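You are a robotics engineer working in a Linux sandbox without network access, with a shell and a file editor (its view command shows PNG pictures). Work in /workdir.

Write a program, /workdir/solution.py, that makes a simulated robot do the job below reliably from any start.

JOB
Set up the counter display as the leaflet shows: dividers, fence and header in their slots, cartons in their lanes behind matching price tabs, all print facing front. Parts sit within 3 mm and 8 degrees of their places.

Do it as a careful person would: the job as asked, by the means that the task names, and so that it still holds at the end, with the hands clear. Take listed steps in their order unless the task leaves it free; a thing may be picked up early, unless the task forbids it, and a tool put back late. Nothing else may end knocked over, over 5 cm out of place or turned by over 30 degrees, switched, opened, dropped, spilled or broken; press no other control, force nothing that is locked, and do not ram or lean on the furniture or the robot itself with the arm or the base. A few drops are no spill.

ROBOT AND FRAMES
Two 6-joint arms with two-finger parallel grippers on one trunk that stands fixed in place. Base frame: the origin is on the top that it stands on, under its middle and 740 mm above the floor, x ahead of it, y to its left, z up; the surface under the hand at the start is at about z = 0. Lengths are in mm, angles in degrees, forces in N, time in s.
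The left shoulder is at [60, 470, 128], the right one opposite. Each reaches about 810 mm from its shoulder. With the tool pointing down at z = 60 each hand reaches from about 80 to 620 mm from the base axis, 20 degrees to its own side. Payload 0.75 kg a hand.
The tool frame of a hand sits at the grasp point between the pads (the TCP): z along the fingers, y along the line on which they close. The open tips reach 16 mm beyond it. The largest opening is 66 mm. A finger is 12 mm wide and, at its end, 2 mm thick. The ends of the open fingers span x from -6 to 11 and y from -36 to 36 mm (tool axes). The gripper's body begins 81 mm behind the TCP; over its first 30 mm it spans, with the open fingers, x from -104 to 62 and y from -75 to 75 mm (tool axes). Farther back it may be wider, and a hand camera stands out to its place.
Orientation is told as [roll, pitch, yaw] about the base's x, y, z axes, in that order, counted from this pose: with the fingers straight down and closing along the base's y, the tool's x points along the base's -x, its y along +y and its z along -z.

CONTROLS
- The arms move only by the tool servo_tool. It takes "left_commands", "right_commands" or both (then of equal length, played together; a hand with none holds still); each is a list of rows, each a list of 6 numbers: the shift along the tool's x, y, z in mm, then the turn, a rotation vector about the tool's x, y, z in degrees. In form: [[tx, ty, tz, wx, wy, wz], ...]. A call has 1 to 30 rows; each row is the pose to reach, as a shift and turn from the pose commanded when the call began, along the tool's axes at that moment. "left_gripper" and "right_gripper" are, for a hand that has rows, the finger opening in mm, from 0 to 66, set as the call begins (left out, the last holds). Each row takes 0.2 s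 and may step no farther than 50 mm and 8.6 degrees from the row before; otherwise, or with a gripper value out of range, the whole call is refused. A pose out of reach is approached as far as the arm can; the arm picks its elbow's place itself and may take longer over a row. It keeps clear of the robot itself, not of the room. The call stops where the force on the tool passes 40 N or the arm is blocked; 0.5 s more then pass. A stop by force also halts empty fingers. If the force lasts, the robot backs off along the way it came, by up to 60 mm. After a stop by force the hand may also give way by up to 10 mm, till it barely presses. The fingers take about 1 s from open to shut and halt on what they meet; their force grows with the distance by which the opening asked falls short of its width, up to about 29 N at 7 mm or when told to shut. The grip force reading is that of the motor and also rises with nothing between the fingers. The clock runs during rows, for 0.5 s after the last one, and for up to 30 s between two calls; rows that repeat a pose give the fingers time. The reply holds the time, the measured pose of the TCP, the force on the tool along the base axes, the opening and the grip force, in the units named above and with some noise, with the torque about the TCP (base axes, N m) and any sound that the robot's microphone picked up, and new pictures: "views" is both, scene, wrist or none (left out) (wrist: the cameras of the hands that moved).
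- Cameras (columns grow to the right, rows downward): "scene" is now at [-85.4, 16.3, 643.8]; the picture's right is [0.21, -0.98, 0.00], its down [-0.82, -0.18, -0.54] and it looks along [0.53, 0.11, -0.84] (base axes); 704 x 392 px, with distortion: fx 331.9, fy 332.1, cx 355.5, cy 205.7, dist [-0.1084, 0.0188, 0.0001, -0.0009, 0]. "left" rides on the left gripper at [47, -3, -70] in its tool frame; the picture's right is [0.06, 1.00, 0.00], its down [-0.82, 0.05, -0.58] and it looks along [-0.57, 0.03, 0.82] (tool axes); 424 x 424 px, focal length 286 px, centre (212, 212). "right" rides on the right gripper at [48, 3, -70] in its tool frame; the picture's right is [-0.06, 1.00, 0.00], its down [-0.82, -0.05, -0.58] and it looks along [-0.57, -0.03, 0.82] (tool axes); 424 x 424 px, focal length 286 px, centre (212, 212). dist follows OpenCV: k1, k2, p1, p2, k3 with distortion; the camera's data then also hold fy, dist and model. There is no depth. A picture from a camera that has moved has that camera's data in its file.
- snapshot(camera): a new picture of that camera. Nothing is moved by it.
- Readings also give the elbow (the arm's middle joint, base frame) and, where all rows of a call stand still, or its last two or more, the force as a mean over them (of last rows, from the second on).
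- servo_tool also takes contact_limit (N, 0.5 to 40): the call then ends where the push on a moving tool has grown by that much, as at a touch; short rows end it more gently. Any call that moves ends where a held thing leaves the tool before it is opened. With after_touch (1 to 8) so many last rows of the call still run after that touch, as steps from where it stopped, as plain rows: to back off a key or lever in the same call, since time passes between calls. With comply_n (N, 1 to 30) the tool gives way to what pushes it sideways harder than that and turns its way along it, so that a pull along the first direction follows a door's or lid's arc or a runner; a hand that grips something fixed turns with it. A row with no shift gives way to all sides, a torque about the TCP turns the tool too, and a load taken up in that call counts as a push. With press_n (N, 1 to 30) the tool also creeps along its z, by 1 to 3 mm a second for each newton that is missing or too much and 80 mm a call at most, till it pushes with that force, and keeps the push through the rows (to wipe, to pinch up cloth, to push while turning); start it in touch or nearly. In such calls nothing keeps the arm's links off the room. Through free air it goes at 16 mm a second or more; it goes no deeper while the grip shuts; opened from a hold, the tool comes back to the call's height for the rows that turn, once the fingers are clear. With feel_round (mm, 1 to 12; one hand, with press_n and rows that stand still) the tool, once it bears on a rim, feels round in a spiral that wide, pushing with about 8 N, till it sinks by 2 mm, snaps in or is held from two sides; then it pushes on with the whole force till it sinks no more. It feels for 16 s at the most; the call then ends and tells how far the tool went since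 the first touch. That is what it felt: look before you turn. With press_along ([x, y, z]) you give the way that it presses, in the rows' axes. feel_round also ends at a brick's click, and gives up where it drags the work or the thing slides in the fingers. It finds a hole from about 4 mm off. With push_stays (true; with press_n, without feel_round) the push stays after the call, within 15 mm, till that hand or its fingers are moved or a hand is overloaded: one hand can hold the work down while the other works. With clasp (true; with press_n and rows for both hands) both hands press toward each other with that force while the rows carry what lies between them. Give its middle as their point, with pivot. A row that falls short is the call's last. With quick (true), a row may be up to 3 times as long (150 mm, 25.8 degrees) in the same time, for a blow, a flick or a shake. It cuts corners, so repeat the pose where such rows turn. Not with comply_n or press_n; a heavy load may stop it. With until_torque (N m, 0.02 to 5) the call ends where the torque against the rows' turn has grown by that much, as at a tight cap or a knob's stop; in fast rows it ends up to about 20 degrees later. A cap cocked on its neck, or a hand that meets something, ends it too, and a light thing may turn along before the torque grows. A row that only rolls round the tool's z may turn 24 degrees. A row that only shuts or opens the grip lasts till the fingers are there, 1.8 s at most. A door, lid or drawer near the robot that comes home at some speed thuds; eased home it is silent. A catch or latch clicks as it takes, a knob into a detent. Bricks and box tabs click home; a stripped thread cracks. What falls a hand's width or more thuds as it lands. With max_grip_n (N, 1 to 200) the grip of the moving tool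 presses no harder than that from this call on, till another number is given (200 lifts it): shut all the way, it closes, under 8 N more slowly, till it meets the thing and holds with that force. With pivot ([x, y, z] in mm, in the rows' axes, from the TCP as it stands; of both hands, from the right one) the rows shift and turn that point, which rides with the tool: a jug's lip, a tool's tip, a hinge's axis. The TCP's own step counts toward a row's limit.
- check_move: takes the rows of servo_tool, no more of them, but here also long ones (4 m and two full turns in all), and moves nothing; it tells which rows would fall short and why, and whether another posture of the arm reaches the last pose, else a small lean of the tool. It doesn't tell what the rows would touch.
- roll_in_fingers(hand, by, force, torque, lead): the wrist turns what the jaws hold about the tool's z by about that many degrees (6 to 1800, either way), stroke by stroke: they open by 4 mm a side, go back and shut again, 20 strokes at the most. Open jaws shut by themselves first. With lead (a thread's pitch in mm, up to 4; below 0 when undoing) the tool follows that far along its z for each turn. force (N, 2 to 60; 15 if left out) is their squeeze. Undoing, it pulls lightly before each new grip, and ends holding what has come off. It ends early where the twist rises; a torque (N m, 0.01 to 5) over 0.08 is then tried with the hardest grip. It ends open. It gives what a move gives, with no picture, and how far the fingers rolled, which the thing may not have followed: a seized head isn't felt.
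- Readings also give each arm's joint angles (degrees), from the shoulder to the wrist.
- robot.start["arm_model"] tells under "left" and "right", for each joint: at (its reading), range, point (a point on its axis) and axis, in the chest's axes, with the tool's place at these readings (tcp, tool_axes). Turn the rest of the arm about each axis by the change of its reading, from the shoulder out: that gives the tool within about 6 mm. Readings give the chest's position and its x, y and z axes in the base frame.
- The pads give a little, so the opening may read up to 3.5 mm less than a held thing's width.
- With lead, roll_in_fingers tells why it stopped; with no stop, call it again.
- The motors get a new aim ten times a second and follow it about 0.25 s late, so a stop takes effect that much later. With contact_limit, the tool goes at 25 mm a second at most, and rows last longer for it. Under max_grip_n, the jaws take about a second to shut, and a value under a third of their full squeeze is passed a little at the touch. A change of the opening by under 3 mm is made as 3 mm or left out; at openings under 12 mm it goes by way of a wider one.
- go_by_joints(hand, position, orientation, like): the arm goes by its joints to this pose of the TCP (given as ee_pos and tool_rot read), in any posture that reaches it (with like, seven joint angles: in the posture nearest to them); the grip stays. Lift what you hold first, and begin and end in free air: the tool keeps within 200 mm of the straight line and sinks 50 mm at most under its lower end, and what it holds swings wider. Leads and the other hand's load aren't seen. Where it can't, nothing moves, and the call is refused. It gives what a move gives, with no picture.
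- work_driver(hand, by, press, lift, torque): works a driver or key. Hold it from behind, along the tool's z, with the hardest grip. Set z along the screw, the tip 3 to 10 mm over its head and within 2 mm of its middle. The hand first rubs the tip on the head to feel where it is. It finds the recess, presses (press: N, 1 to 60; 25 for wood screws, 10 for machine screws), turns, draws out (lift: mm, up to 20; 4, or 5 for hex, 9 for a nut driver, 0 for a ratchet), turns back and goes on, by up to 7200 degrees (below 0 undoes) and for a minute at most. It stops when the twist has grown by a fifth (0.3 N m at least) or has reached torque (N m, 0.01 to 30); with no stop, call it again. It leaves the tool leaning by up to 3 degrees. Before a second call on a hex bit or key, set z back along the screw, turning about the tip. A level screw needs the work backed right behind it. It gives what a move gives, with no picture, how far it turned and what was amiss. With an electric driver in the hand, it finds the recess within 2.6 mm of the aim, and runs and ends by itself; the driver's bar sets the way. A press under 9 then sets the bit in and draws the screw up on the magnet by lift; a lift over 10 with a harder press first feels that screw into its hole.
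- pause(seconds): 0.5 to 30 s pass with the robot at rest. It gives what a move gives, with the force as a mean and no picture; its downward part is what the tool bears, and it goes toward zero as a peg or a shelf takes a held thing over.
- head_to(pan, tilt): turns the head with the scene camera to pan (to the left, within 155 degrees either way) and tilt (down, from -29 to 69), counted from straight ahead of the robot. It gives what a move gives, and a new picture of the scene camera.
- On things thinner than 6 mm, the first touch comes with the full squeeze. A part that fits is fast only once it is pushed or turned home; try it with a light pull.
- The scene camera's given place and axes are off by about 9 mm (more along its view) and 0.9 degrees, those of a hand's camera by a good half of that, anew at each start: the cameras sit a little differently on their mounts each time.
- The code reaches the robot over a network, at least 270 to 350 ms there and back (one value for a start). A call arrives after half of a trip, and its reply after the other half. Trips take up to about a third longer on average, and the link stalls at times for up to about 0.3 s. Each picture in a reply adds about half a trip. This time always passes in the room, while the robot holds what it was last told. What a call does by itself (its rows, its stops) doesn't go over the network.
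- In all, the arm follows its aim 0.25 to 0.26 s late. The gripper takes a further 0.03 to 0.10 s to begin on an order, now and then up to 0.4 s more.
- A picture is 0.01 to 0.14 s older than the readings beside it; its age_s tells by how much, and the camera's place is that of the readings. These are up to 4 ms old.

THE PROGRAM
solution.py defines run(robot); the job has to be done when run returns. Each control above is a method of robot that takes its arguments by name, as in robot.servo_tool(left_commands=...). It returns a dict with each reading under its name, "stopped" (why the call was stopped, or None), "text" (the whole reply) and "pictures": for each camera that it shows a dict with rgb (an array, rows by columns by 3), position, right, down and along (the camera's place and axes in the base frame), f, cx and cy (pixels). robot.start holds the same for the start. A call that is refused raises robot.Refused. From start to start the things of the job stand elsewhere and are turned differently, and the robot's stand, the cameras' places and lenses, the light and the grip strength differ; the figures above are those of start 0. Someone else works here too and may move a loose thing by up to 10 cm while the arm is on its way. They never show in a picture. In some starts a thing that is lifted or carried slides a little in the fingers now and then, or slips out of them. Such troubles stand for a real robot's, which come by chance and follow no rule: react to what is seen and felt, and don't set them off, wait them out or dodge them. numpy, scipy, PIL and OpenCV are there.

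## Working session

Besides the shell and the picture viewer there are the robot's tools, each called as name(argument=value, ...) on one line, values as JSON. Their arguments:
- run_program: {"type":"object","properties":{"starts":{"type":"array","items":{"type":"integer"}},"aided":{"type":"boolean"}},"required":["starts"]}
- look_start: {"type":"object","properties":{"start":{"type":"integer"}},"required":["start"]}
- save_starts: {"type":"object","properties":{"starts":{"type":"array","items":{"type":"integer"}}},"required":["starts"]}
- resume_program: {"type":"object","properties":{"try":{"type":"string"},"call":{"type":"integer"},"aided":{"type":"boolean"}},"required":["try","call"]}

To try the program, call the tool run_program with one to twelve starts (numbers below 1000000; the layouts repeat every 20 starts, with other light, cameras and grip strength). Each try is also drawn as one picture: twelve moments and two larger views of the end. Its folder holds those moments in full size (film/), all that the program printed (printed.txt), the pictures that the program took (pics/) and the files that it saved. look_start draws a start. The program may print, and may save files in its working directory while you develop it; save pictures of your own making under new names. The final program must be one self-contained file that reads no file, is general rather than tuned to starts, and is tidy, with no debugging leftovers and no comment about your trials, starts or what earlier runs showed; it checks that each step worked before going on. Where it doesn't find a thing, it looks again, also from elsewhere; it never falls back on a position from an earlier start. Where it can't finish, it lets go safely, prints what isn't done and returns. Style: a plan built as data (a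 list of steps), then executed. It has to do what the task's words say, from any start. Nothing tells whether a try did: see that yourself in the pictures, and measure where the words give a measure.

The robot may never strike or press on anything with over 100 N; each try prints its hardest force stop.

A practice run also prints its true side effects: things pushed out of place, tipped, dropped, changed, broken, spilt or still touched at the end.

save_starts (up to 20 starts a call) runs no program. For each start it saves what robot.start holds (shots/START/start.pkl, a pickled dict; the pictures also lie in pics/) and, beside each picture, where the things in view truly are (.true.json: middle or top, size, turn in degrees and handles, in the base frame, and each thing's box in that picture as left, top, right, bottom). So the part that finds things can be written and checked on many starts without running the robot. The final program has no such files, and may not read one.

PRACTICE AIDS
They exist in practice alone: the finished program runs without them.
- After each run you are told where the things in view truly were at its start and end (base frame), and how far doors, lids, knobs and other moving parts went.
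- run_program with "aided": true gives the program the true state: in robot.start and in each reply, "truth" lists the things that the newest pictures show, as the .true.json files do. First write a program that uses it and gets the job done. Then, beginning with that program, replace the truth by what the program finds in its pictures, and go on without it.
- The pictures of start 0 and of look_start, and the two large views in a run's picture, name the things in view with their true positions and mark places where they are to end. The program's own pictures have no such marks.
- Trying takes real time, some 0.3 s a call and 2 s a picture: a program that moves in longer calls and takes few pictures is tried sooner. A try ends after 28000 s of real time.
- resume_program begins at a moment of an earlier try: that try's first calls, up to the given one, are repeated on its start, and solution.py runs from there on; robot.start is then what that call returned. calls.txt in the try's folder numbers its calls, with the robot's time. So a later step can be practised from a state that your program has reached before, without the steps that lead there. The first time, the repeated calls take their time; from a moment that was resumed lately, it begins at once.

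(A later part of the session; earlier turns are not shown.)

```bash
cd /workdir; ls; wc -l src/*; cat src/f_work.py
```

```text
build.sh
dev
pics
runs
shots
solution.py
src
src_016
src_020
start0
   131 src/a_job.py
   142 src/b_shapes.py
   240 src/c_vision.py
   241 src/d_find.py
   289 src/e_arm.py
   915 src/f_work.py
    93 src/z_dev.py
  2051 total
# ---------------------------------------------------------------------------------------------------------- work

# A leg carries a part with one arm and one grip (the tool's pose in the part's frame) to a stop: a step of the plan,
# a pose in which the part waits, or None for the other hand.
Leg = namedtuple('Leg', 'part arm grip stop cost')
SURVEY_ORDER = (HEADER, STRAWS, PEGS, LIGHTS, FENCE, DIVIDER, TEAL_TAB, PURPLE_TAB, ORANGE_TAB)
CARTON_GRIP, EDGE_GRIP = 6, 12  # N
RELAY, CROSSWISE = 30, 45  # the costs of a further leg, and of taking a carton by its front and back
RIGHTING_SPOTS = ((170, 0), (200, 170), (200, -170), (330, 250), (330, -250))
PASSING_POSES = [shift(240, 0, 205) @ turn('z', yaw + back) @ turn('y', lean)
                 for yaw in (90, 110, 70) for back in (0, 180) for lean in (35, -35)]
# Ever wider fits of a thin part, each a sigma and the ranges of a search: when it is first seen in the fingers,
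# later on, and when it stands free in its slot.
SLID = (16, 1.3), 0, (16, 1.3), 0, (24, 1.5), 0
HELD_FITS = ((4, 0.7, 3, 0.2, 3, 0.3), None), ((10, 0.7, 10, 0.2, 10, 0.3), SLID)
FIRST_FITS = (HELD_FITS[0], ((4, 1.5, 3, 0.5, 3, 1.5), ((4, 2), (2.1, 0.7), (4, 2), 0, (6, 3), (2, 1))),
              ((10, 1.5, 10, 0.5, 10, 1.5), SLID))
FREE_FITS = ((2, 2, 2, 2, 2, 2), None), ((2, 4, 8, 10, 2, 2), (0, (3, 1), (10, 1), (16, 2), 0, 0))
TRIES = 16  # legs and setbacks for one step
GATE_TRIES = 8
ROBOT_BOXES = [(-160, 45, -45, 45, 0, 700, 'black'), (-40, 140, 390, 550, 0, 160, 'black'),
               (-40, 140, -550, -390, 0, 160, 'black')]


def leaned(yaw, tilt):
    """The tool pointing down, turned by yaw, with its fingers swung by tilt away from its camera."""
    return turn('z', yaw) @ turn('y', -tilt) @ DOWN


def reaching(height, turned):
    """The tool, turned as given, with its pads over the origin and its fingertips down at a height."""
    tips, middle = apply(turned, np.array([(-3, 0, 16), (9, 0, 16)])), apply(turned, np.array([3, 0, 8]))
    return shift(-middle[0], -middle[1], height - tips[:, 2].min()) @ turned


def grips(part, pose):
    """The ways to take a part by the face that is on top in a pose, each with its cost."""
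    level = levelling(pose)
    top = part.half @ np.abs(level[:3, 2])
    yaws = {90: 0, -90: 0} if part.thin else {0: 0, 180: 0, 90: CROSSWISE, -90: CROSSWISE}
    for yaw, tilt, sign in itertools.product(yaws, (0, 10, 20, 30, 38, 45, 52), (1, -1)):
        yield (level @ reaching(top - part.kind.bite, leaned(yaw, sign * tilt)),
               yaws[yaw] + 0.3 * tilt + 2 * max(0, tilt - 38))


def edge_grips(part):
    """The ways to pinch a thin part that lies flat by two edges, so that the middle of its top edge stays free."""
    face = turn('y', np.copysign(90, part.pose[2, 0]))
    ways = ((0, 0), (180, 0)) if part.kind.size[1] < OPEN else itertools.product((90, -90), (48, -48, 62, -62))
    grips = (shift(0, along, 0) @ face @ reaching(1, leaned(yaw, 0)) for yaw, along in ways)
    return [grip for grip in grips if width_in(part, grip) < OPEN]


def level_grips(part):
    """The ways to pinch a fallen thin part by any two edges with the fingertips level, each with its cost."""
    for axis, sign, share, tilt in itertools.product((1, 2), (1, -1), (0, 0.4, -0.4, 0.75, -0.75), (0, 20, -20)):
        across = sign * part.half[axis] * part.pose[:3, axis]
        x, y, z = part.pose[:3, 3] + share * part.half[3 - axis] * part.pose[:3, 3 - axis]
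        turned = leaned(np.degrees(np.arctan2(-across[0], across[1])), tilt)
        if part.kind.size[axis] < OPEN:
            yield (inv(part.pose) @ shift(x, y, 0) @ reaching(z - abs(across[2]) + 1, turned),
                   8 * abs(share) + 0.2 * abs(tilt))


def is_by_edges(part, grip):
    return part.thin and width_in(part, grip) > min(part.kind.size)


def cheapest(legs):
    return min(legs, key=lambda leg: leg.cost, default=None)


def space_between(part, other):
    return part.distance(apply(other.pose, other.shell), 100)


def standing_ranges(part):
    """How far to search for a part that stands upright."""
    return (12, 1.2), (12, 1.2), 0, 0, 0, (3, 1) if max(part.kind.size) > 100 else (40, 4)


def shows_print(part, grip):
    """Whether the hand's camera looks down on the print on a carton's top in this grip."""
    return not part.thin and grip[2, 2] < -0.7 and grip[2, 0] > -0.4


def backed(tool, distance):
    """A pose above a tool's, as straight above as it can be without a shift along the line on which it closes."""
    way = (0, 0, 1) - tool[:3, 1] * tool[2, 1]
    return shift(*distance * way / norm(way)) @ tool


def sways(part, grip, size):
    """Turns about the wrist that sway a part's foot by size, across and along."""
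    foot = apply(inv(grip), part.half * (0, 0, -1)) - WRIST
    return np.degrees(np.cross(foot, grip[:2, :3]) / (foot @ foot)) * [[size], [0.8 * size]]


class Workshop:
    """What is known of the room, and the work that the two arms do in it."""

    def __init__(self, robot):
        self.robot = robot
        self.arms = [Arm(robot, side) for side in ('left', 'right')]
        somewhere = shift(330, 0, FLOOR)
        self.tray, self.board, self.table, self.leaflet = (
            Body(boxes, somewhere) for boxes in (tray_boxes(), BOARD_BOXES, TABLE_BOXES, LEAFLET_BOXES))
        self.trunk = Body(ROBOT_BOXES, np.eye(4))
        self.racks, self.loose, self.placed = [], [], {}
        self.head_pose, self.head_white = None, None
        self.ready = False
        self.leg = None  # the one under way
        self.setbacks = 0  # in the present step
        self.misses = []  # the tool's poses for the attempts to pick something up since the last one that worked

    def other(self, arm):
        return self.arms[1 - self.arms.index(arm)]

    def things(self):
        return [self.table, self.board, self.tray, *self.racks, *self.loose, *self.placed.values()]

    def obstacles(self, but=None):
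        return [body for body in self.things() if body is not but] + [self.leaflet, self.trunk]

    def neighbours(self, part):
        return [body for body in self.obstacles(part) if body not in (self.table, self.board)]

    def scene(self, arm):
        """All that an arm's camera may see."""
        return self.things() + self.other(arm).bodies()

    def ground(self, point):
        """Height of what lies under a point; None outside the work area."""
        x, y, _ = apply(inv(self.tray.pose), point)
        if not (-330 < x < BOARD[1] + 45 and -600 < y < 600):
            return None
        if -112 < x < 92 and abs(y) < 108:
            return FLOOR
        return MAT if BOARD[0] < x < BOARD[1] and BOARD[2] < y < BOARD[3] else 0

    def resting(self, part, spot, turned=np.eye(4)):
        """The pose in which a part, turned as given, touches the ground at a spot."""
        ground = self.ground(np.r_[spot[:2], 0]) or 0
        return shift(*spot[:2], ground + np.abs(turned[2, :3]) @ part.half) @ turn_of(turned)

    def pose_of(self, stop):
        if not isinstance(stop, Step):
            return stop
        return self.tray.pose @ shift(stop.x, stop.y, stop.kind.size[2] / 2) @ turn('z', stop.yaw)

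    def tray_in(self, view, doubt, ranges=None):
        """Where a view shows the tray, and how well."""
        tray = Body(tray_boxes(), self.tray.pose)
        bodies = [tray if body is self.tray else body for body in self.things()]
        fit = fit_body(tray, [view], bodies, tray.pose, (doubt, doubt, 0.01, 0.01, 0.01, doubt / 2), ranges)
        return tray.pose, fit

    def move_tray(self, pose):
        """Takes note that the tray has slid, with all that stands in it."""
        x, y, _, _, _, yaw = six(inv(self.tray.pose) @ pose)
        change = self.tray.pose @ shift(x, y, 0) @ turn('z', yaw) @ inv(self.tray.pose)
        for body in [self.tray, *self.placed.values(), *filter(self.in_tray, self.lying_about())]:
            body.pose = motion(six(change @ body.pose))

    def in_tray(self, part):
        return self.ground(part.pose[:3, 3]) == FLOOR

    def lying_about(self, kind=None):
        """The loose parts that no hand holds."""
        return [part for part in self.loose if kind in (None, part.kind) and not self.holder(part)]

    def holder(self, part):
        return next((arm for arm in self.arms if arm.load is part), None)

    def travel(self, arm, goal, **options):
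        arm.travel(goal, self.obstacles(arm.load) + self.other(arm).bodies(), **options)

    def has_room(self, arm, goal, margin, gap=OPEN):
        """Whether the hand reaches a pose and keeps clear of everything there."""
        angles, other = arm.solve(goal), self.other(arm)
        obstacles = self.obstacles() + (other.bodies() if other.load else [])
        return angles is not None and clearance(arm.points(angles, gap), obstacles, margin) >= margin

    def park(self, arm):
        goal = shift(260, -420 * arm.inward, 240) @ DOWN
        if apart(arm.tool(), goal)[0] > 30:
            self.travel(arm, goal, least=-20)

    def make_way(self, arm, part=None):
        """Parks the other arm, unless it holds out the part."""
        if not (part and self.other(arm).load is part):
            self.park(self.other(arm))

    # Getting to know the room

    def prepare(self):
        for arm in self.arms:
            high = arm.raised(arm.angles, max(240, arm.reading[2, 3]))
            arm.move([high, arm.solve(shift(260, -420 * arm.inward, 240) @ DOWN)], 40, ease=True,
                     **{arm.side + '_gripper': OPEN})
        self.find_tray()
        self.look_around()
        for arm in self.arms:
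            self.calibrate(arm)
            self.park(arm)
        self.trunk.pose = shift(*np.mean([arm.errors[3, :3] for arm in self.arms], 0))
        self.ready = True

    def find_tray(self):
        x, _, z = self.robot.start['pictures']['scene']['position']
        tilt = np.degrees(np.arctan2(z, 330 - x))
        furniture = [self.table, self.board, self.tray]
        for pan, more in ((0, 0), (0, 8), (20, 0), (-20, 0)):
            picture = self.robot.head_to(pan=pan, tilt=float(min(tilt + more, 68)))['pictures']['scene']
            view, middle = View(picture, camera_pose(picture)), shift(330, 0, FLOOR)
            for body in furniture:
                body.pose = middle
            move = search([view], lambda seen: seen.edges(furniture, [self.tray], 4), middle,
                          ((200, 6), (280, 6), 0, 0, 0, (24, 4)))
            for body in furniture + [self.leaflet]:
                body.pose = move @ middle
            if fit_camera(view, furniture, [self.tray], view.pose, (9, 9, 12, 1, 1, 1)).share > 0.6:
                self.head_pose, self.head_white = view.pose, self.white_in(view)
                return
        raise Setback('the tray was not found')

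    def white_in(self, view):
        return np.median(view.read(view.image, view.project(apply(self.tray.pose, grid((45, 5), (70, 5), 0)))[0]), 0)

    def head_view(self):
        view = View(self.robot.snapshot(camera='scene')['pictures']['scene'], self.head_pose)
        hide(view, [body for arm in self.arms for body in arm.bodies()], 6)
        return view

    def look_around(self):
        """Clears the head camera's view, and brings what is known up to date with its picture."""
        for arm in sorted(self.arms, key=lambda arm: arm.tool()[1, 3] * arm.inward):
            self.park(arm)
        view = self.head_view()
        hide(view, [arm.load for arm in self.arms if arm.load], 6)
        pose, fit = self.tray_in(view, 3)
        if fit.share < 0.45:
            far, wide = self.tray_in(view, 50, ((110, 4), (110, 4), 0, 0, 0, (20, 4)))
            pose, fit = (far, wide) if wide.share > fit.share + 0.2 else (pose, fit)
        if fit.share > 0.45 and max(apart(pose, self.tray.pose)) > 3:
            self.move_tray(pose)
        self.survey(view, self.head_white, anew=True)

    def lacking(self, kind):
        known = self.loose + list(self.placed.values())
        return sum(step.kind is kind for step in PLAN) - sum(part.kind is kind for part in known)

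    def forget(self, part):
        self.loose.remove(part)
        self.unrack(part)

    def unrack(self, part):
        """Drops the rack in which a part was thought to stand."""
        self.racks, part.rack = [rack for rack in self.racks if rack is not part.rack], None

    def survey(self, view, white, anew=False):
        """Adds the loose parts that a view shows and that aren't known; anew, it also doubts the known ones."""
        masks = colour_masks(view, white)
        mat = np.array([(x, y, MAT - FLOOR) for x in BOARD[:2] for y in BOARD[2:]]) * (0.98, 0.98, 1)
        masks['white'] &= outline(view, apply(self.board.pose, mat))
        masks['white'] &= ~outline(view, apply(self.tray.pose, self.tray.shell), 2)
        for kind in SURVEY_ORDER:
            former = [part for part in self.lying_about(kind) if anew and not self.in_tray(part)]
            known = [part for part in self.loose + list(self.placed.values())
                     if part not in former and kind.colour in (part.kind.colour, 'white')]
            found = find_parts(view, masks, kind, known, self.ground, self.lacking(kind) + len(former))
            new = [part for part in found if all(apart(part.pose, old.pose)[0] > 10 for old in former)]
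            unseen = {old: absence(view, masks, self.things(), old) * (kind is not DIVIDER) for old in former
                      if all(apart(part.pose, old.pose)[0] > 10 for part in found)}
            for old in sorted(unseen, key=unseen.get, reverse=True):
                if unseen[old] > 0.35 or len(new) > self.lacking(kind):
                    self.forget(old)
            for part in new[:self.lacking(kind)]:
                self.add(part, view)

    def add(self, part, view):
        if part.kind is DIVIDER and part.pose[1, 0] < 0:
            part.pose = part.pose @ turn('z', 180)
        self.loose.append(part)
        part.doubted = self.ready
        if max(part.kind.size) > 50:
            fit_body(part, [view], self.things(), part.pose, (5, 5, 0.01, 0.01, 0.01, 6))
        if part.thin:
            part.rack = Body(rack_boxes(part), part.pose)
            self.racks.append(part.rack)

    def calibrate(self, arm):
        """Learns an arm's errors from pictures of the tray taken in many postures."""
        postures = ((60, 0, 0, 250), (90, 15, 0, 220), (115, 0, 10, 230), (75, -18, 0, 210), (45, 28, 0, 230),
                    (30, 0, -15, 200), (0, 12, -20, 230), (-20, -5, -10, 220), (55, 5, 20, 190))
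        shots = []
        for yaw, tilt, roll, distance in postures:
            turned = turn('z', yaw * arm.inward) @ turn('x', -roll * arm.inward) @ leaned(0, tilt)
< truncated lines 318-634 >
...))], self.scene(taker))
            giver.grip = inv(part.pose) @ giver.tool()
            if part.pose[2, 2] < 0:
                self.park(taker)
                self.hold_out(giver)
        leg = self.plan_leg(part, step)
        if not leg:
            raise Setback(f'the {part.kind.name} cannot be taken over')
        self.pick(leg)

    # Putting it in its place

    def watch(self, watcher, part, poses, angles):
        """Takes the free hand to where its camera best sees a part at the last of its poses, held at these angles."""
        worker = self.other(watcher)
        ghosts = [Part(part.kind, pose) for pose in poses]
        busy = self.obstacles(part) + ghosts + [body for q in angles for body in worker.bodies(q)]
        bodies = [body for body in self.things() if body is not part] + [ghosts[-1]] + worker.bodies(angles[-1])
        point = 0.7 * poses[-1][:3, 3] + 0.3 * self.tray.pose[:3, 3]
        best = (0, None)
        for yaw, tilt, distance in itertools.product((10, 30, 50, 70), (5, 20, 35), (220, 260, 310, 370)):
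            goal = watcher.aimed(leaned(yaw * watcher.inward, tilt), point, distance)
            q = watcher.solve(goal)
            if q is None or goal[2, 3] < 100 or clearance(watcher.points(q, OPEN), busy, 25) < 25:
                continue
            view = watcher.view(self.robot.start['pictures'][watcher.side], q)
            edges = view.edges(bodies, [ghosts[-1]], 3.5)
            slopes = view.slopes(edges, poses[-1])
            spread = inv(slopes.T @ slopes + np.eye(6)).diagonal()
            toward = apply(inv(poses[-1]), view.pose[:3, 3])
            facing = min(abs(toward[0]) / norm(toward), 0.45)
            merit = facing ** 2 / (spread @ (1, 1, 0.3, *np.radians(part.half[[2, 2, 1]]) ** 2))
            best = max(best, (merit, goal), key=lambda option: option[0])
        if best[1] is None:
            raise Setback(f'no view of the place of the {part.kind.name}')
        self.travel(watcher, best[1], **{watcher.side + '_gripper': OPEN})

    def face_on(self, part):
        """Corrects how far left or right the fence or the header is by the head camera: the hands look along them."""
        if part.kind in (FENCE, HEADER):
            view, before = self.head_view(), part.pose
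            fit_camera(view, self.things(), [self.tray], self.tray.pose, (3, 3, 0.01, 0.01, 0.01, 0.5))
            if fit_body(part, [view], self.things(), part.pose, (0.01, 4, 0.01, 0.01, 0.01, 0.01)).share < 0.4:
                part.pose = before

    def fit_thin(self, part, views, watcher, frame, fits):
        """Corrects a thin part's pose by both arms' views; a wider fit has to do clearly better than a narrower one.

        Gives the shares of its edges and of its face that look as they should.
        """
        plain = partial(plainness, views[watcher], colour_masks(views[watcher], watcher.white), self.things(), part)
        expected, best, merit, pose = part.pose, Fit(0, -1, None), -1, part.pose
        for sigma, ranges in fits:
            if best.share < 0.6:
                part.pose = expected
                fit = fit_body(part, list(views.values()), self.things(), frame, sigma, ranges)
                if fit.share * plain()[0] > merit + 0.08 and fit.count > 1.15 * best.count:
                    best, merit, pose = fit, fit.share * plain()[0], part.pose
        part.pose = pose if best.share > 0.3 else expected
        self.face_on(part)
        return best.share, plain()[0]

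    def measure(self, arm, fits=HELD_FITS):
        """Corrects the pose of the part in an arm's fingers: a carton by its print, a thin part by both cameras."""
        part, watcher = arm.load, self.other(arm)
        views = {camera: self.sight(camera) for camera in ([arm, watcher] if part.thin else [arm])}
        part.pose = expected = arm.tool() @ inv(arm.grip)
        if part.thin:
            share = max(self.fit_thin(part, views, watcher, arm.tool(), fits))
        else:
            share = fit_print(part, views[arm], arm.tool(), (10, 1, 10, 1, 10, 1),
                              ((12, 3), 0, (16, 4), 0, (24, 8), 0)).share
        if share < 0.4:
            part.pose, part.doubted = expected, True
            raise Setback(f'the {part.kind.name} has shifted in the fingers')
        arm.grip = inv(part.pose) @ arm.tool()

    def end_heights(self, part):
        """How high over the tray's floor a part's foot reaches at its -y end and at its +y end."""
        return apply(inv(self.tray.pose) @ part.pose, part.corners[::2])[:, 2].reshape(2, 2).max(0)

    def over(self, step, height, aside):
        """A pose above a step's place, and off it along the tray's x."""
        return self.tray.pose @ shift(aside, 0, height) @ inv(self.tray.pose) @ self.pose_of(step)

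    def pass_gate(self, arm, step, rim, aside):
        """Eases the held part down past a rim; where only one end went in, the next try is nearer to that end."""
        part, along = arm.load, 0
        for attempt in range(GATE_TRIES):
            arm.settle(self.over(step, rim + 3, aside) @ shift(0, along, 0) @ arm.grip, 0.8, 3)
            for depth in (7.5, 11.5):
                goal = self.over(step, rim - depth, aside) @ shift(0, along, 0) @ arm.grip
                if part.thin or attempt:
                    arm.feel(goal, *sways(part, arm.grip, min(3, 1.8 + 0.4 * attempt)))
                else:
                    arm.glide(goal, 1, free=False)
                self.measure(arm)
                ends = self.end_heights(part)
                if ends.max() < rim - 3.5 and apart(part.pose, self.pose_of(step))[1] < 6:
                    return
                if np.ptp(ends) > 3.5 or arm.force[2] > 4:
                    break
            if part.thin and np.ptp(ends) > 3.5:
                along = np.clip(along + np.sign(ends[0] - ends[1]), -3, 3)
            arm.glide(up(arm.tool(), max(2, rim + 6 - ends.min())), free=False)
            self.measure(arm)
        raise Setback(f'the {part.kind.name} would not go in')

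    def insert(self, arm, step):
        part, (rim, aside) = arm.load, step.gates[0]
        self.travel(arm, self.over(step, rim + 16, aside) @ arm.grip)
        if part.thin:
            poses = [self.over(step, height, aside) for height in (85, 0, rim + 6)]
            angles = [arm.raised(arm.angles, (pose @ arm.grip)[2, 3]) for pose in poses]
            self.watch(self.other(arm), part, poses, angles)
        arm.glide(self.over(step, rim + 8, aside) @ arm.grip)
        self.measure(arm, FIRST_FITS)
        for rim, next_aside in step.gates:
            if next_aside != aside:
                arm.glide(self.over(step, rim + 7, aside) @ arm.grip)
            aside = next_aside
            self.pass_gate(arm, step, rim, aside)
        if not part.thin:
            arm.glide(self.over(step, 4, aside) @ arm.grip)
            arm.settle(self.over(step, 3, 0) @ arm.grip, 0.6, 3)
        arm.glide(self.over(step, -1.5 if part.thin else -0.5, 0) @ arm.grip, 1.5, free=False)
        self.measure(arm)
        if self.end_heights(part).max() > (5.5 if part.thin else 8):
            raise Setback(f'the {part.kind.name} did not go all the way down')

    def set_down(self, arm, target):
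        part = arm.load
        self.travel(arm, up(target, 25) @ arm.grip)
        if part.prints:
            with suppress(Setback):
                self.measure(arm)
        arm.glide(up(target, 6) @ arm.grip)
        arm.glide(up(target, -1.5) @ arm.grip, 1.5, free=False)
        part.pose, part.prints = up(part.pose, target[2, 3] - part.pose[2, 3]), None

    def let_go(self, arm, away=None):
        """Opens the fingers and draws back to a pose, or straight up."""
        part, arm.load = arm.load, None
        arm.set_gap(min(OPEN, width_in(part, arm.grip) + 12), rows=2)
        arm.glide(up(arm.tool(), part.kind.bite + 20) if away is None else away, 6, free=False)

    def check(self, arm, part, step):
        """Measures a part that stands free in the tray, and raises a setback unless it is at its place."""
        watcher = self.other(arm)
        views = {camera: self.sight(camera) for camera in ([watcher, arm] if part.thin else [arm])}
        part.pose = place = self.pose_of(step)
        if part.thin:
            share = self.fit_thin(part, views, watcher, place, FREE_FITS)[0]
        else:
            share = fit_print(part, views[arm], place, (5, 3, 8, 0.2, 0.2, 3), ((9, 3), (6, 3), (12, 4), 0, 0, 0)).share
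            ray, high = apply(part.pose, part.half * (0, 0, 1)) - views[arm].pose[:3, 3], (part.pose - place)[2, 3]
            if high < 3:  # it stands on the floor, which tells its distance better than the size of its print does
                part.pose = shift(*-high * ray / ray[2]) @ part.pose
        if share < (0.42 if part.thin else 0.5):
            part.pose, part.doubted = place, True
            raise Setback(f'the {part.kind.name} could not be made out in its place')
        if not self.is_at(part, step):
            raise Setback(f'the {part.kind.name} is off its place')

    def is_at(self, part, step):
        distance, angle = apart(part.pose, self.pose_of(step))
        return distance < (3.5 if part.thin else 2.4) and angle < 6

    # The plan's steps

    def hunt(self, kind):
        """Looks from above with the hands for a part that the head doesn't see."""
        for arm, x, y in itertools.product(self.arms, (-90, 20, 130), (60, 190, 320)):
            spot = apply(self.tray.pose, np.array([x, -y * arm.inward, 0]))
            goals = (arm.aimed(leaned(0, tilt), spot, 270) for tilt in (-25, -10, 5))
            goal = next((goal for goal in goals if self.has_room(arm, goal, 20)), None)
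            if goal is not None:
                self.make_way(arm)
                self.travel(arm, goal, **{arm.side + '_gripper': OPEN})
                self.survey(arm.view(arm.picture()), arm.white)
                if self.lying_about(kind):
                    return
        raise Setback(f'no {kind.name} was found')

    def take(self, step):
        """Picks up a part for a step, or one that is in the way, unless a close look finds the step done."""
        if not self.lying_about(step.kind):
            self.hunt(step.kind)
        for part in self.lying_about():
            if part.doubted and (part.kind is step.kind or not part.thin):
                self.inspect(part)
                if part.thin and self.is_at(part, step):
                    return self.accept(part, step)
        standing = [part for part in self.lying_about(step.kind) if not self.has_fallen(part)]
        for part in filter(self.has_fallen, self.lying_about()):
            if not part.thin:
                return self.pick(self.righting_leg(part))
            if part.kind is step.kind and (self.in_tray(part) or not standing):
                return self.pick(self.lifting_leg(part))
        leg = self.choose_leg(sorted(standing, key=lambda part: apart(part.pose, self.pose_of(step))[0]), step)
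        if leg.part.kind is step.kind and not leg.part.faced:
            self.read_print(leg.arm, leg.part)
            leg = self.choose_leg([leg.part], step)
        if leg.part.kind is step.kind and self.is_at(leg.part, step):
            self.look_at(leg.arm, leg.part, turn_of(leg.part.pose @ leg.grip))
            if self.is_at(leg.part, step):
                return self.accept(leg.part, step)
        self.pick(leg)

    def accept(self, part, step):
        self.loose.remove(part)
        self.placed[step], self.setbacks = part, 0

    def deliver(self, leg, step):
        if leg.stop is None:
            self.hand_over(leg.arm, step)
        elif isinstance(leg.stop, Step):
            self.insert(leg.arm, leg.stop)
            self.let_go(leg.arm)
            self.check(leg.arm, leg.part, leg.stop)
        else:
            self.set_down(leg.arm, leg.stop)
            self.let_go(leg.arm)
        if leg.stop is step:
            self.accept(leg.part, step)

    def advance(self, step):
        """Carries a part one leg toward the step's place."""
        self.look_around()
        if not any(arm.load for arm in self.arms):
            self.take(step)
        if any(arm.load for arm in self.arms):
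            self.deliver(self.leg, step)

    def put_aside(self, arm):
        part = arm.load
        posture = DOWN @ inv(arm.grip) if is_by_edges(part, arm.grip) else levelling(part.pose).T
        pose = self.aside(arm, part, arm.grip, posture, part.pose[:2, 3])
        if pose is not None:
            self.set_down(arm, pose)
        self.let_go(arm)

    def withdraw(self, arm):
        """Opens empty fingers a little, and brings the hand straight up into free air."""
        if not arm.load and arm.gap < OPEN - 4:
            with suppress(Setback):
                arm.set_gap(min(OPEN, arm.gap + 12), rows=2)
                arm.glide(backed(arm.tool(), 30), 8, free=False)
        if arm.tool()[2, 3] < 200:
            arm.move([arm.raised(arm.angles, arm.tool()[2, 3] + rise) for rise in (20, 40, 60)], 8, free=False)

    def recover(self, setback):
        """Frees the hands; a carton, or a thin part that has shifted in them, is put aside to be taken afresh."""
        self.setbacks += 1
        if isinstance(setback, Slip):
            part = setback.part
            part.pose, part.doubted = self.resting(part, part.pose[:3, 3], part.pose), True
        for arm in sorted(self.arms, key=lambda arm: bool(arm.load)):
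            try:
                self.withdraw(arm)
                if arm.load and (not arm.load.thin or arm.load.doubted and arm.load.kind is not HEADER):
                    self.put_aside(arm)
            except Slip as slip:
                self.recover(slip)
            except Setback as further:
                print(further)

    def work(self, plan):
        """Does the steps in their order; stops at one that fails time and again."""
        tries = Counter()
        while True:
            step = next((step for step in plan if step not in self.placed), None)
            tries[step] += 1
            if step is None or tries[step] > TRIES:
                return
            try:
                if not self.ready:
                    self.prepare()
                self.advance(step)
            except Setback as setback:
                print(f'{setback}; trying again')
                self.recover(setback)

    def finish(self):
        """Leaves the hands empty and clear."""
        for arm in self.arms:
            with suppress(Setback):
                if arm.load:
                    self.put_aside(arm)
        for arm in sorted(self.arms, key=lambda arm: arm.tool()[1, 3] * arm.inward):
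            with suppress(Setback):
                self.park(arm)


def run(robot):
    shop = Workshop(robot)
    shop.work(PLAN)
    shop.finish()
    for step in PLAN:
        if step not in shop.placed:
            print(f'Not done: the {step.kind.name} at x = {step.x}, y = {step.y} in the tray.')
```

```bash
cd /workdir; sed -n 315,636p src/f_work.py
```

```text
                arm.white = self.white_in(view) if arm.white is None else arm.white
        if len(arm.sightings) < 3:
            raise Setback(f'the {arm.side} camera could not make out the tray')

    def sight(self, arm):
        """A view of an arm's camera near the tray; it corrects the arm's model or, at rest, the tray's pose."""
        view = arm.view(arm.picture())
        hide(view, self.other(arm).bodies(), 2)
        expected = view.pose
        fit = fit_camera(view, self.things(), [self.tray], arm.tool(), (1.2, 1.2, 1.2, 0.3, 0.3, 0.3))
        if fit.share < 0.4 or fit.count < 25:
            view.pose = expected
        elif np.abs(arm.angles - arm.sightings[-1][0]).max() < 0.1:
            view.pose = expected
            self.move_tray(self.tray_in(view, 1)[0])
        else:
            arm.learn(arm.angles, view.pose @ inv(arm.mount), fit.information)
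        return view

    # Planning

    def effort(self, arm, part, grip, pose, rise, more=()):
        """How awkward it is to have the part at a pose with a grip and to lift it from there; inf if impossible."""
        low, high = arm.solve(pose @ grip), arm.solve(up(pose @ grip, rise))
        if low is None or high is None:
            return np.inf
        room = clearance(arm.points(low, min(OPEN, width_in(part, grip) + 10)), [*self.obstacles(part), *more], 10)
        if room < 0.5:
            return np.inf
        strain = 0.8 * max(0, 55 - high[2]) + 0.3 * max(0, abs(low[5]) - 110) + 0.3 * max(0, low[2] - 135)
        return 2 * (10 - room) + strain + 12 * sum(max(apart(pose @ grip, miss)) < 12 for miss in self.misses)

    def can_insert(self, arm, part, grip, step):
        rim, aside = step.gates[0]
        return (part.thin or shows_print(part, grip)) and arm.solve(self.over(step, rim + 20, aside) @ grip) is not None

    def best_leg(self, part, start, stop):
        best = Leg(part, None, None, stop, np.inf)
        end, holder = self.pose_of(stop), start is part.pose and self.holder(part)
        arms, busy = ([self.other(holder)], holder.bodies()) if holder else (self.arms, [])
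        for (grip, cost), arm in itertools.product(grips(part, start), arms):
            if (end @ grip)[2, 2] > -0.6 or isinstance(stop, Step) and not self.can_insert(arm, part, grip, stop):
                continue
            for pose, rise, more in ((end, 60, []), (start, 50, busy)):
                cost += self.effort(arm, part, grip, pose, rise, more) if cost < best.cost else 0
            if cost < best.cost:
                best = Leg(part, arm, grip, stop, cost)
        return best if best.arm else None

    def spots(self, part, near, margin=30, turned=np.eye(4)):
        """Where a part can stand clear of all else, on the mat or before the board; the nearest first."""
        others, corners = self.neighbours(part), apply(turn_of(turned), part.corners)
        for spot in sorted(grid((200, 10), (440, 20), 0) + (320, 0, 0), key=lambda spot: norm(spot[:2] - near)):
            heights = {self.ground(spot + corner * max(1.25, margin / 24)) for corner in corners}
            in_front = heights == {0} and spot[0] < self.board.pose[0, 3] and abs(spot[1]) < 250
            if heights == {MAT} or in_front and part.kind is not DIVIDER:  # white doesn't show against the table
                if clearance(apply(self.resting(part, spot, turned), part.shell), others, margin) >= margin:
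                    yield spot

    def aside(self, arm, part, grip, posture, near):
        """A pose clear of all else in which an arm can leave a part that it holds in a posture, or None."""
        square = turn('z', np.degrees(np.arctan2(posture[0, 1], posture[1, 1]))) @ posture
        for margin, yaw in itertools.product((50, 30, 15) if part.thin else (30, 15), (0, 180, 90, -90)):
            turned = turn('z', yaw) @ square
            for spot in itertools.islice(self.spots(part, near, margin, turned), 0, 40, 4):
                if self.effort(arm, part, grip, self.resting(part, spot, turned), 30) < np.inf:
                    return self.resting(part, spot, turned)
        return None

    def rests(self, part):
        """Where a part can wait between two legs: the free slots that fit it, or spots near to both arms."""
        if part.thin:
            free = (step for step in PLAN + [SPARE_SLOT] if step not in self.placed)
            return [step for step in free if step.kind.size == part.kind.size]
        return [self.resting(part, spot) for spot in itertools.islice(self.spots(part, (170, 0)), 0, 20, 5)]

    def plan_leg(self, part, step):
        """The next leg on a part's way to its place: the last one if one arm can well do it, else one to a rest."""
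        direct = self.best_leg(part, part.pose, step)
        options = [direct] if direct else []
        for rest in self.rests(part) if not direct or direct.cost > RELAY else []:
            onward = rest is not step and self.best_leg(part, self.pose_of(rest), step)
            leg = onward and self.best_leg(part, part.pose, rest)
            if leg and apart(self.pose_of(rest), part.pose)[0] > 10:
                options.append(leg._replace(cost=leg.cost + onward.cost + RELAY))
        return cheapest(options)

    def clearing_legs(self, part):
        """Legs that take aside a carton which stands too close to a part."""
        for other in sorted(self.lying_about(), key=partial(space_between, part)):
            if other is not part and not other.thin and space_between(part, other) < 45 and not self.has_fallen(other):
                spots = (spot for spot in self.spots(other, other.pose[:2, 3]) if part.distance(spot[None], 110) == 110)
                for spot in itertools.islice(spots, 0, 30, 3):
                    yield self.best_leg(other, other.pose, self.resting(other, spot))

    def choose_leg(self, parts, step):
        legs = itertools.chain((self.plan_leg(part, step) for part in parts), *map(self.clearing_legs, parts))
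        leg = next(filter(None, legs), None)
        if not leg:
            raise Setback(f'no way to grip the {step.kind.name}')
        return leg

    def righting_leg(self, part):
        """A leg that stands a fallen carton up, lays it where another leg can do that, or else makes room for it."""
        def legs(start, spots, postures):
            return filter(None, (self.best_leg(part, start, self.resting(part, spot, posture))
                                 for spot in spots for posture in postures))

        def with_onward(leg):
            onward = cheapest(legs(leg.stop, [leg.stop[:3, 3]], upright))
            return leg._replace(cost=leg.cost + (onward.cost if onward else 500))

        upright, lying, overturned = (QUARTER_TURNS[QUARTER_TURNS[:, 2, 2] == z] for z in (1, 0, -1))
        for margin in (50, 30, 15):
            free = [spot for near in RIGHTING_SPOTS for spot in itertools.islice(self.spots(part, near, margin), 1)]
            leg = (cheapest(legs(part.pose, free, upright)) or cheapest(map(with_onward, legs(part.pose, free, lying)))
                   or cheapest(legs(part.pose, free, overturned)))
            if leg:
                return leg
        return self.room_leg(part)

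    def lifting_leg(self, part):
        """A leg that pinches a fallen thin part, for the other hand or to lay it in the open, or that makes room."""
        ways = [(grip, None, 0) for grip in edge_grips(part)]
        ways += [(grip, part.pose, 12 + cost) for grip, cost in level_grips(part)]
        legs = [Leg(part, arm, grip, stop, cost + self.effort(arm, part, grip, part.pose, 50))
                for grip, stop, cost in ways for arm in self.arms]
        for leg in sorted((leg for leg in legs if leg.cost < np.inf), key=lambda leg: leg.cost)[:6]:
            if leg.stop is None:
                return leg
            stop = self.aside(leg.arm, part, leg.grip, part.pose, RIGHTING_SPOTS[0])
            if stop is not None:
                return leg._replace(stop=stop)
        return self.room_leg(part)

    def room_leg(self, part):
        """A leg that takes a carton away from beside a fallen part, even one that was in its place."""
        for step, other in list(self.placed.items()):
            if not other.thin and space_between(part, other) < 25:
                self.loose.append(self.placed.pop(step))
        leg = next(filter(None, self.clearing_legs(part)), None)
        if not leg:
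            raise Setback(f'no way to grip the fallen {part.kind.name}')
        return leg

    # Taking a part

    def locate(self, part, view, arm, sigma, ranges=None):
        """Corrects a loose part's pose by a view, and tells whether the view shows it well enough for that."""
        before, frame, bodies = part.pose, part.pose @ levelling(part.pose), self.scene(arm)
        rating = None if part.thin else partial(plainness, view, colour_masks(view, arm.white), bodies, part)
        if part.prints:
            coarse = [r and (r[0], 2.5 * r[1]) for r in ranges or (0,) * 6]
            seen = fit_print(part, view, frame, sigma, coarse).share > 0.4
        else:
            fit = fit_body(part, [view], bodies, frame, sigma, ranges, rating)
            least = 1.25 - rating()[0] if rating else 0.4 if ranges else 0.33
            seen = fit.count >= 15 and fit.share > min(least, 0.8 if ranges else 0.5)  # glare may hide its colour
        part.pose = part.pose if seen else before
        if part.rack:
            part.rack.pose = part.pose
        return seen

    def lose(self, part):
        """Gives up a part's pose: one in the tray is inspected first, any other is searched for anew."""
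        if not self.holder(part) and (part.doubted or not self.in_tray(part)):
            self.forget(part)
        part.doubted = True
        raise Setback(f'the {part.kind.name} is not where it was')

    def look_at(self, arm, part, turned):
        """Goes to where a camera has a good view of a part, and corrects the part's pose by it."""
        self.make_way(arm, part)
        top = part.pose[:3, 3] + (0, 0, max(part.height() - 12, 0))
        nearest = max(150, 1.15 * max(part.kind.size[:2]))
        goals = (arm.aimed(turn('z', yaw) @ turned @ turn('y', -lean) @ turn('x', roll), top, nearest + more)
                 for yaw in (0, 35, -35, 70, -70, 180) for lean in (0, -12, 12, -24, 24, -36, -48)
                 for more in (0, 30, 60, 100, -20) for roll in ((18, -18) if part.thin else (0,)))
        goals = list(itertools.islice((goal for goal in goals if self.has_room(arm, goal, 20)), 3))
        if not goals:
            raise Setback(f'no view of the {part.kind.name}')
        self.travel(arm, goals[self.setbacks % len(goals)], **{arm.side + '_gripper': OPEN})
        view = arm.view(arm.picture())
        sigma = (10, 10, 0.5, 0.5, 2.5 if part.thin else 0.5, 10)  # a thin part leans in its slot
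        ranges = standing_ranges(part)
        if self.holder(part):
            sigma, ranges = (5, 5, 5, 3, 3, 3), ((7.2, 1.2), (7.2, 1.2), (7.2, 1.2), (4, 4), 0, (4, 4))
        if not self.locate(part, view, arm, sigma, ranges):
            self.lose(part)
        return view

    def looks_at(self, middle):
        """Views of a point from all the sides that the cameras reach, each with its colour masks."""
        looks, arms = {}, sorted(self.arms, key=lambda arm: middle[1] * arm.inward)
        for margin, arm, yaw in itertools.product((40, 22), arms, range(-150, 180, 60)):
            if yaw not in looks and (margin == 40 or len(looks) < 4):
                goals = (arm.aimed(leaned(yaw, tilt), middle, distance)
                         for tilt in (10, -5, -20, 25, -35) for distance in (250, 210))
                goal = next((goal for goal in goals if self.has_room(arm, goal, margin)), None)
                if goal is not None:
                    self.make_way(arm)
                    self.travel(arm, goal, margin=margin - 5, **{arm.side + '_gripper': OPEN})
                    view = arm.view(arm.picture())
                    looks[yaw] = view, colour_masks(view, arm.white)
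        return list(looks.values())

    def inspect(self, part):
        """Finds out how a part lies that may have toppled."""
        looks, before = self.looks_at(part.pose[:3, 3]), part.pose
        views = [view for view, _ in looks]
        if len(looks) < 2:
            self.lose(part)
        if not part.thin or fit_body(part, views, self.things(), before, (10, 10, 3, 3, 3, 10),
                                     standing_ranges(part)).share < 0.5:
            self.unrack(part)
            part.pose = before
            share = fit_fallen(part, looks, [body for body in self.things() if body is not part])
            if part.thin:
                share = 0.15 + fit_body(part, views, self.things(), part.pose, (4, 4, 4, 6, 6, 6)).share
            if share < 0.5:
                self.lose(part)
        name_faces(part, looks, self.things())
        part.doubted, part.faced, part.prints = False, True, None
        level = part.pose @ levelling(part.pose)
        flat = turn('z', np.degrees(np.arctan2(level[1, 0], level[0, 0]))) @ levelling(part.pose).T
        flat = self.resting(part, part.pose[:3, 3], flat)
        if max(apart(part.pose, flat)) < (3 if part.thin else 9):
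            part.pose = flat

    def has_fallen(self, part):
        if part.thin:
            return part.pose[2, 2] < 0.75
        return part.pose[2, 2] < 0.985 or part.pose[2, 3] > self.resting(part, part.pose[:3, 3])[2, 3] + 8

    def read_print(self, arm, part):
        """Finds out which way a part's print faces."""
        for yaw in sorted((0, 180), key=lambda yaw: -(part.pose @ turn('z', yaw))[0, 0]):
            view = self.look_at(arm, part, turn_of(part.pose @ leaned(yaw, 0)))
            side = print_side(view, colour_masks(view, arm.white), self.scene(arm), part)
            if side:
                part.pose, part.faced, part.prints = part.pose @ turn('z', 90 - 90 * side), True, None
                return
        raise Setback(f"the {part.kind.name}'s print could not be made out")

    def pick(self, leg):
        part, arm, grip = leg.part, leg.arm, leg.grip
        if not shows_print(part, grip):
            part.prints = None
        giver, by_edges = self.holder(part), is_by_edges(part, grip)
        fallen = self.has_fallen(part) and not giver
        self.misses.append(part.pose @ grip)
        self.make_way(arm, part)
        if not fallen:
            self.look_at(arm, part, turn_of(part.pose @ grip))
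        above, opening = part.kind.bite + 14, min(OPEN, width_in(part, grip) + (9 if by_edges else 16))
        self.travel(arm, backed(part.pose @ grip, above), **{arm.side + '_gripper': max(opening, 40)})
        view = arm.view(arm.picture())
        if not self.locate(part, view, arm, (2, 2, 1, 1, 1, 2) if by_edges or giver else (1, 1, 0.3, 0.3, 0.3, 0.5)):
            if not (part.thin or fallen) or absence(view, colour_masks(view, arm.white), self.things(), part) > 0.3:
                self.lose(part)
        if shows_print(part, grip):
            learn_print(part, view)
        if arm.gap > opening + 3:
            arm.set_gap(opening)
        arm.glide(backed(part.pose @ grip, above - 8))
        arm.settle(part.pose @ grip, 0.9)
        if by_edges:  # the fingertips go down onto what it lies on
            arm.glide(part.pose @ grip @ shift(0, 0, 6), 1, free=False)
        held = six(inv(part.pose @ grip) @ arm.tool())
        arm.set_gap(0, EDGE_GRIP if by_edges else 200 if part.thin else CARTON_GRIP, rows=8)
        if not max(1, width_in(part, grip) - 5) < arm.gap < width_in(part, grip) + 3:
            part.doubted = True
            raise Setback(f'the fingers did not close on the {part.kind.name}')
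        part.pose = arm.tool() @ inv(grip @ motion(held * (1, 0, 1, 0, 1, 0)))  # the pads turn it and centre it
        if part.prints:
            view = arm.view(arm.picture())
            self.locate(part, view, arm, (2, 1, 2, 0.05, 0.05, 0.5))
            learn_print(part, view)
        arm.load, arm.grip, part.rack, self.leg = part, inv(part.pose) @ arm.tool(), None, leg
        part.doubted, self.misses = fallen, []
        if giver:
            self.let_go(giver, giver.tool() @ shift(0, 0, -40))
        else:
            arm.glide(up(arm.tool(), 30), free=False)

    def hold_out(self, arm):
        """Shows the part in an arm's fingers to the other hand, with its top edge up."""
        goals = [pose @ arm.grip for pose in PASSING_POSES]
        goals = [goal for goal in goals if goal[1:3, 2] @ (arm.inward, -1) > 1.2 and arm.solve(goal) is not None]
        if not goals:
            raise Setback(f'the {arm.load.kind.name} cannot be passed on')
        self.travel(arm, goals[self.setbacks % len(goals)], margin=30)

    def hand_over(self, giver, step):
        """Passes a part that is held by its edges to the other hand, which takes it by its faces."""
        part, taker = giver.load, self.other(giver)
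        self.park(taker)
        self.hold_out(giver)
        if part.marks and giver.grip[0, 2] < 0:  # its print was underneath
            view = self.look_at(taker, part, turn_of(part.pose @ leaned(0, 0)))
            name_faces(part, [(view, colour_masks(view, taker.white))], self.scene(taker))
            giver.grip = inv(part.pose) @ giver.tool()
            if part.pose[2, 2] < 0:
                self.park(taker)
                self.hold_out(giver)
        leg = self.plan_leg(part, step)
        if not leg:
            raise Setback(f'the {part.kind.name} cannot be taken over')
        self.pick(leg)

    # Putting it in its place

    def watch(self, watcher, part, poses, angles):
        """Takes the free hand to where its camera best sees a part at the last of its poses, held at these angles."""
        worker = self.other(watcher)
        ghosts = [Part(part.kind, pose) for pose in poses]
        busy = self.obstacles(part) + ghosts + [body for q in angles for body in worker.bodies(q)]
        bodies = [body for body in self.things() if body is not part] + [ghosts[-1]] + worker.bodies(angles[-1])
        point = 0.7 * poses[-1][:3, 3] + 0.3 * self.tray.pose[:3, 3]
        best = (0, None)
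        for yaw, tilt, distance in itertools.product((10, 30, 50, 70), (5, 20, 35), (220, 260, 310, 370)):
            goal = watcher.aimed(leaned(yaw * watcher.inward, tilt), point, distance)
```

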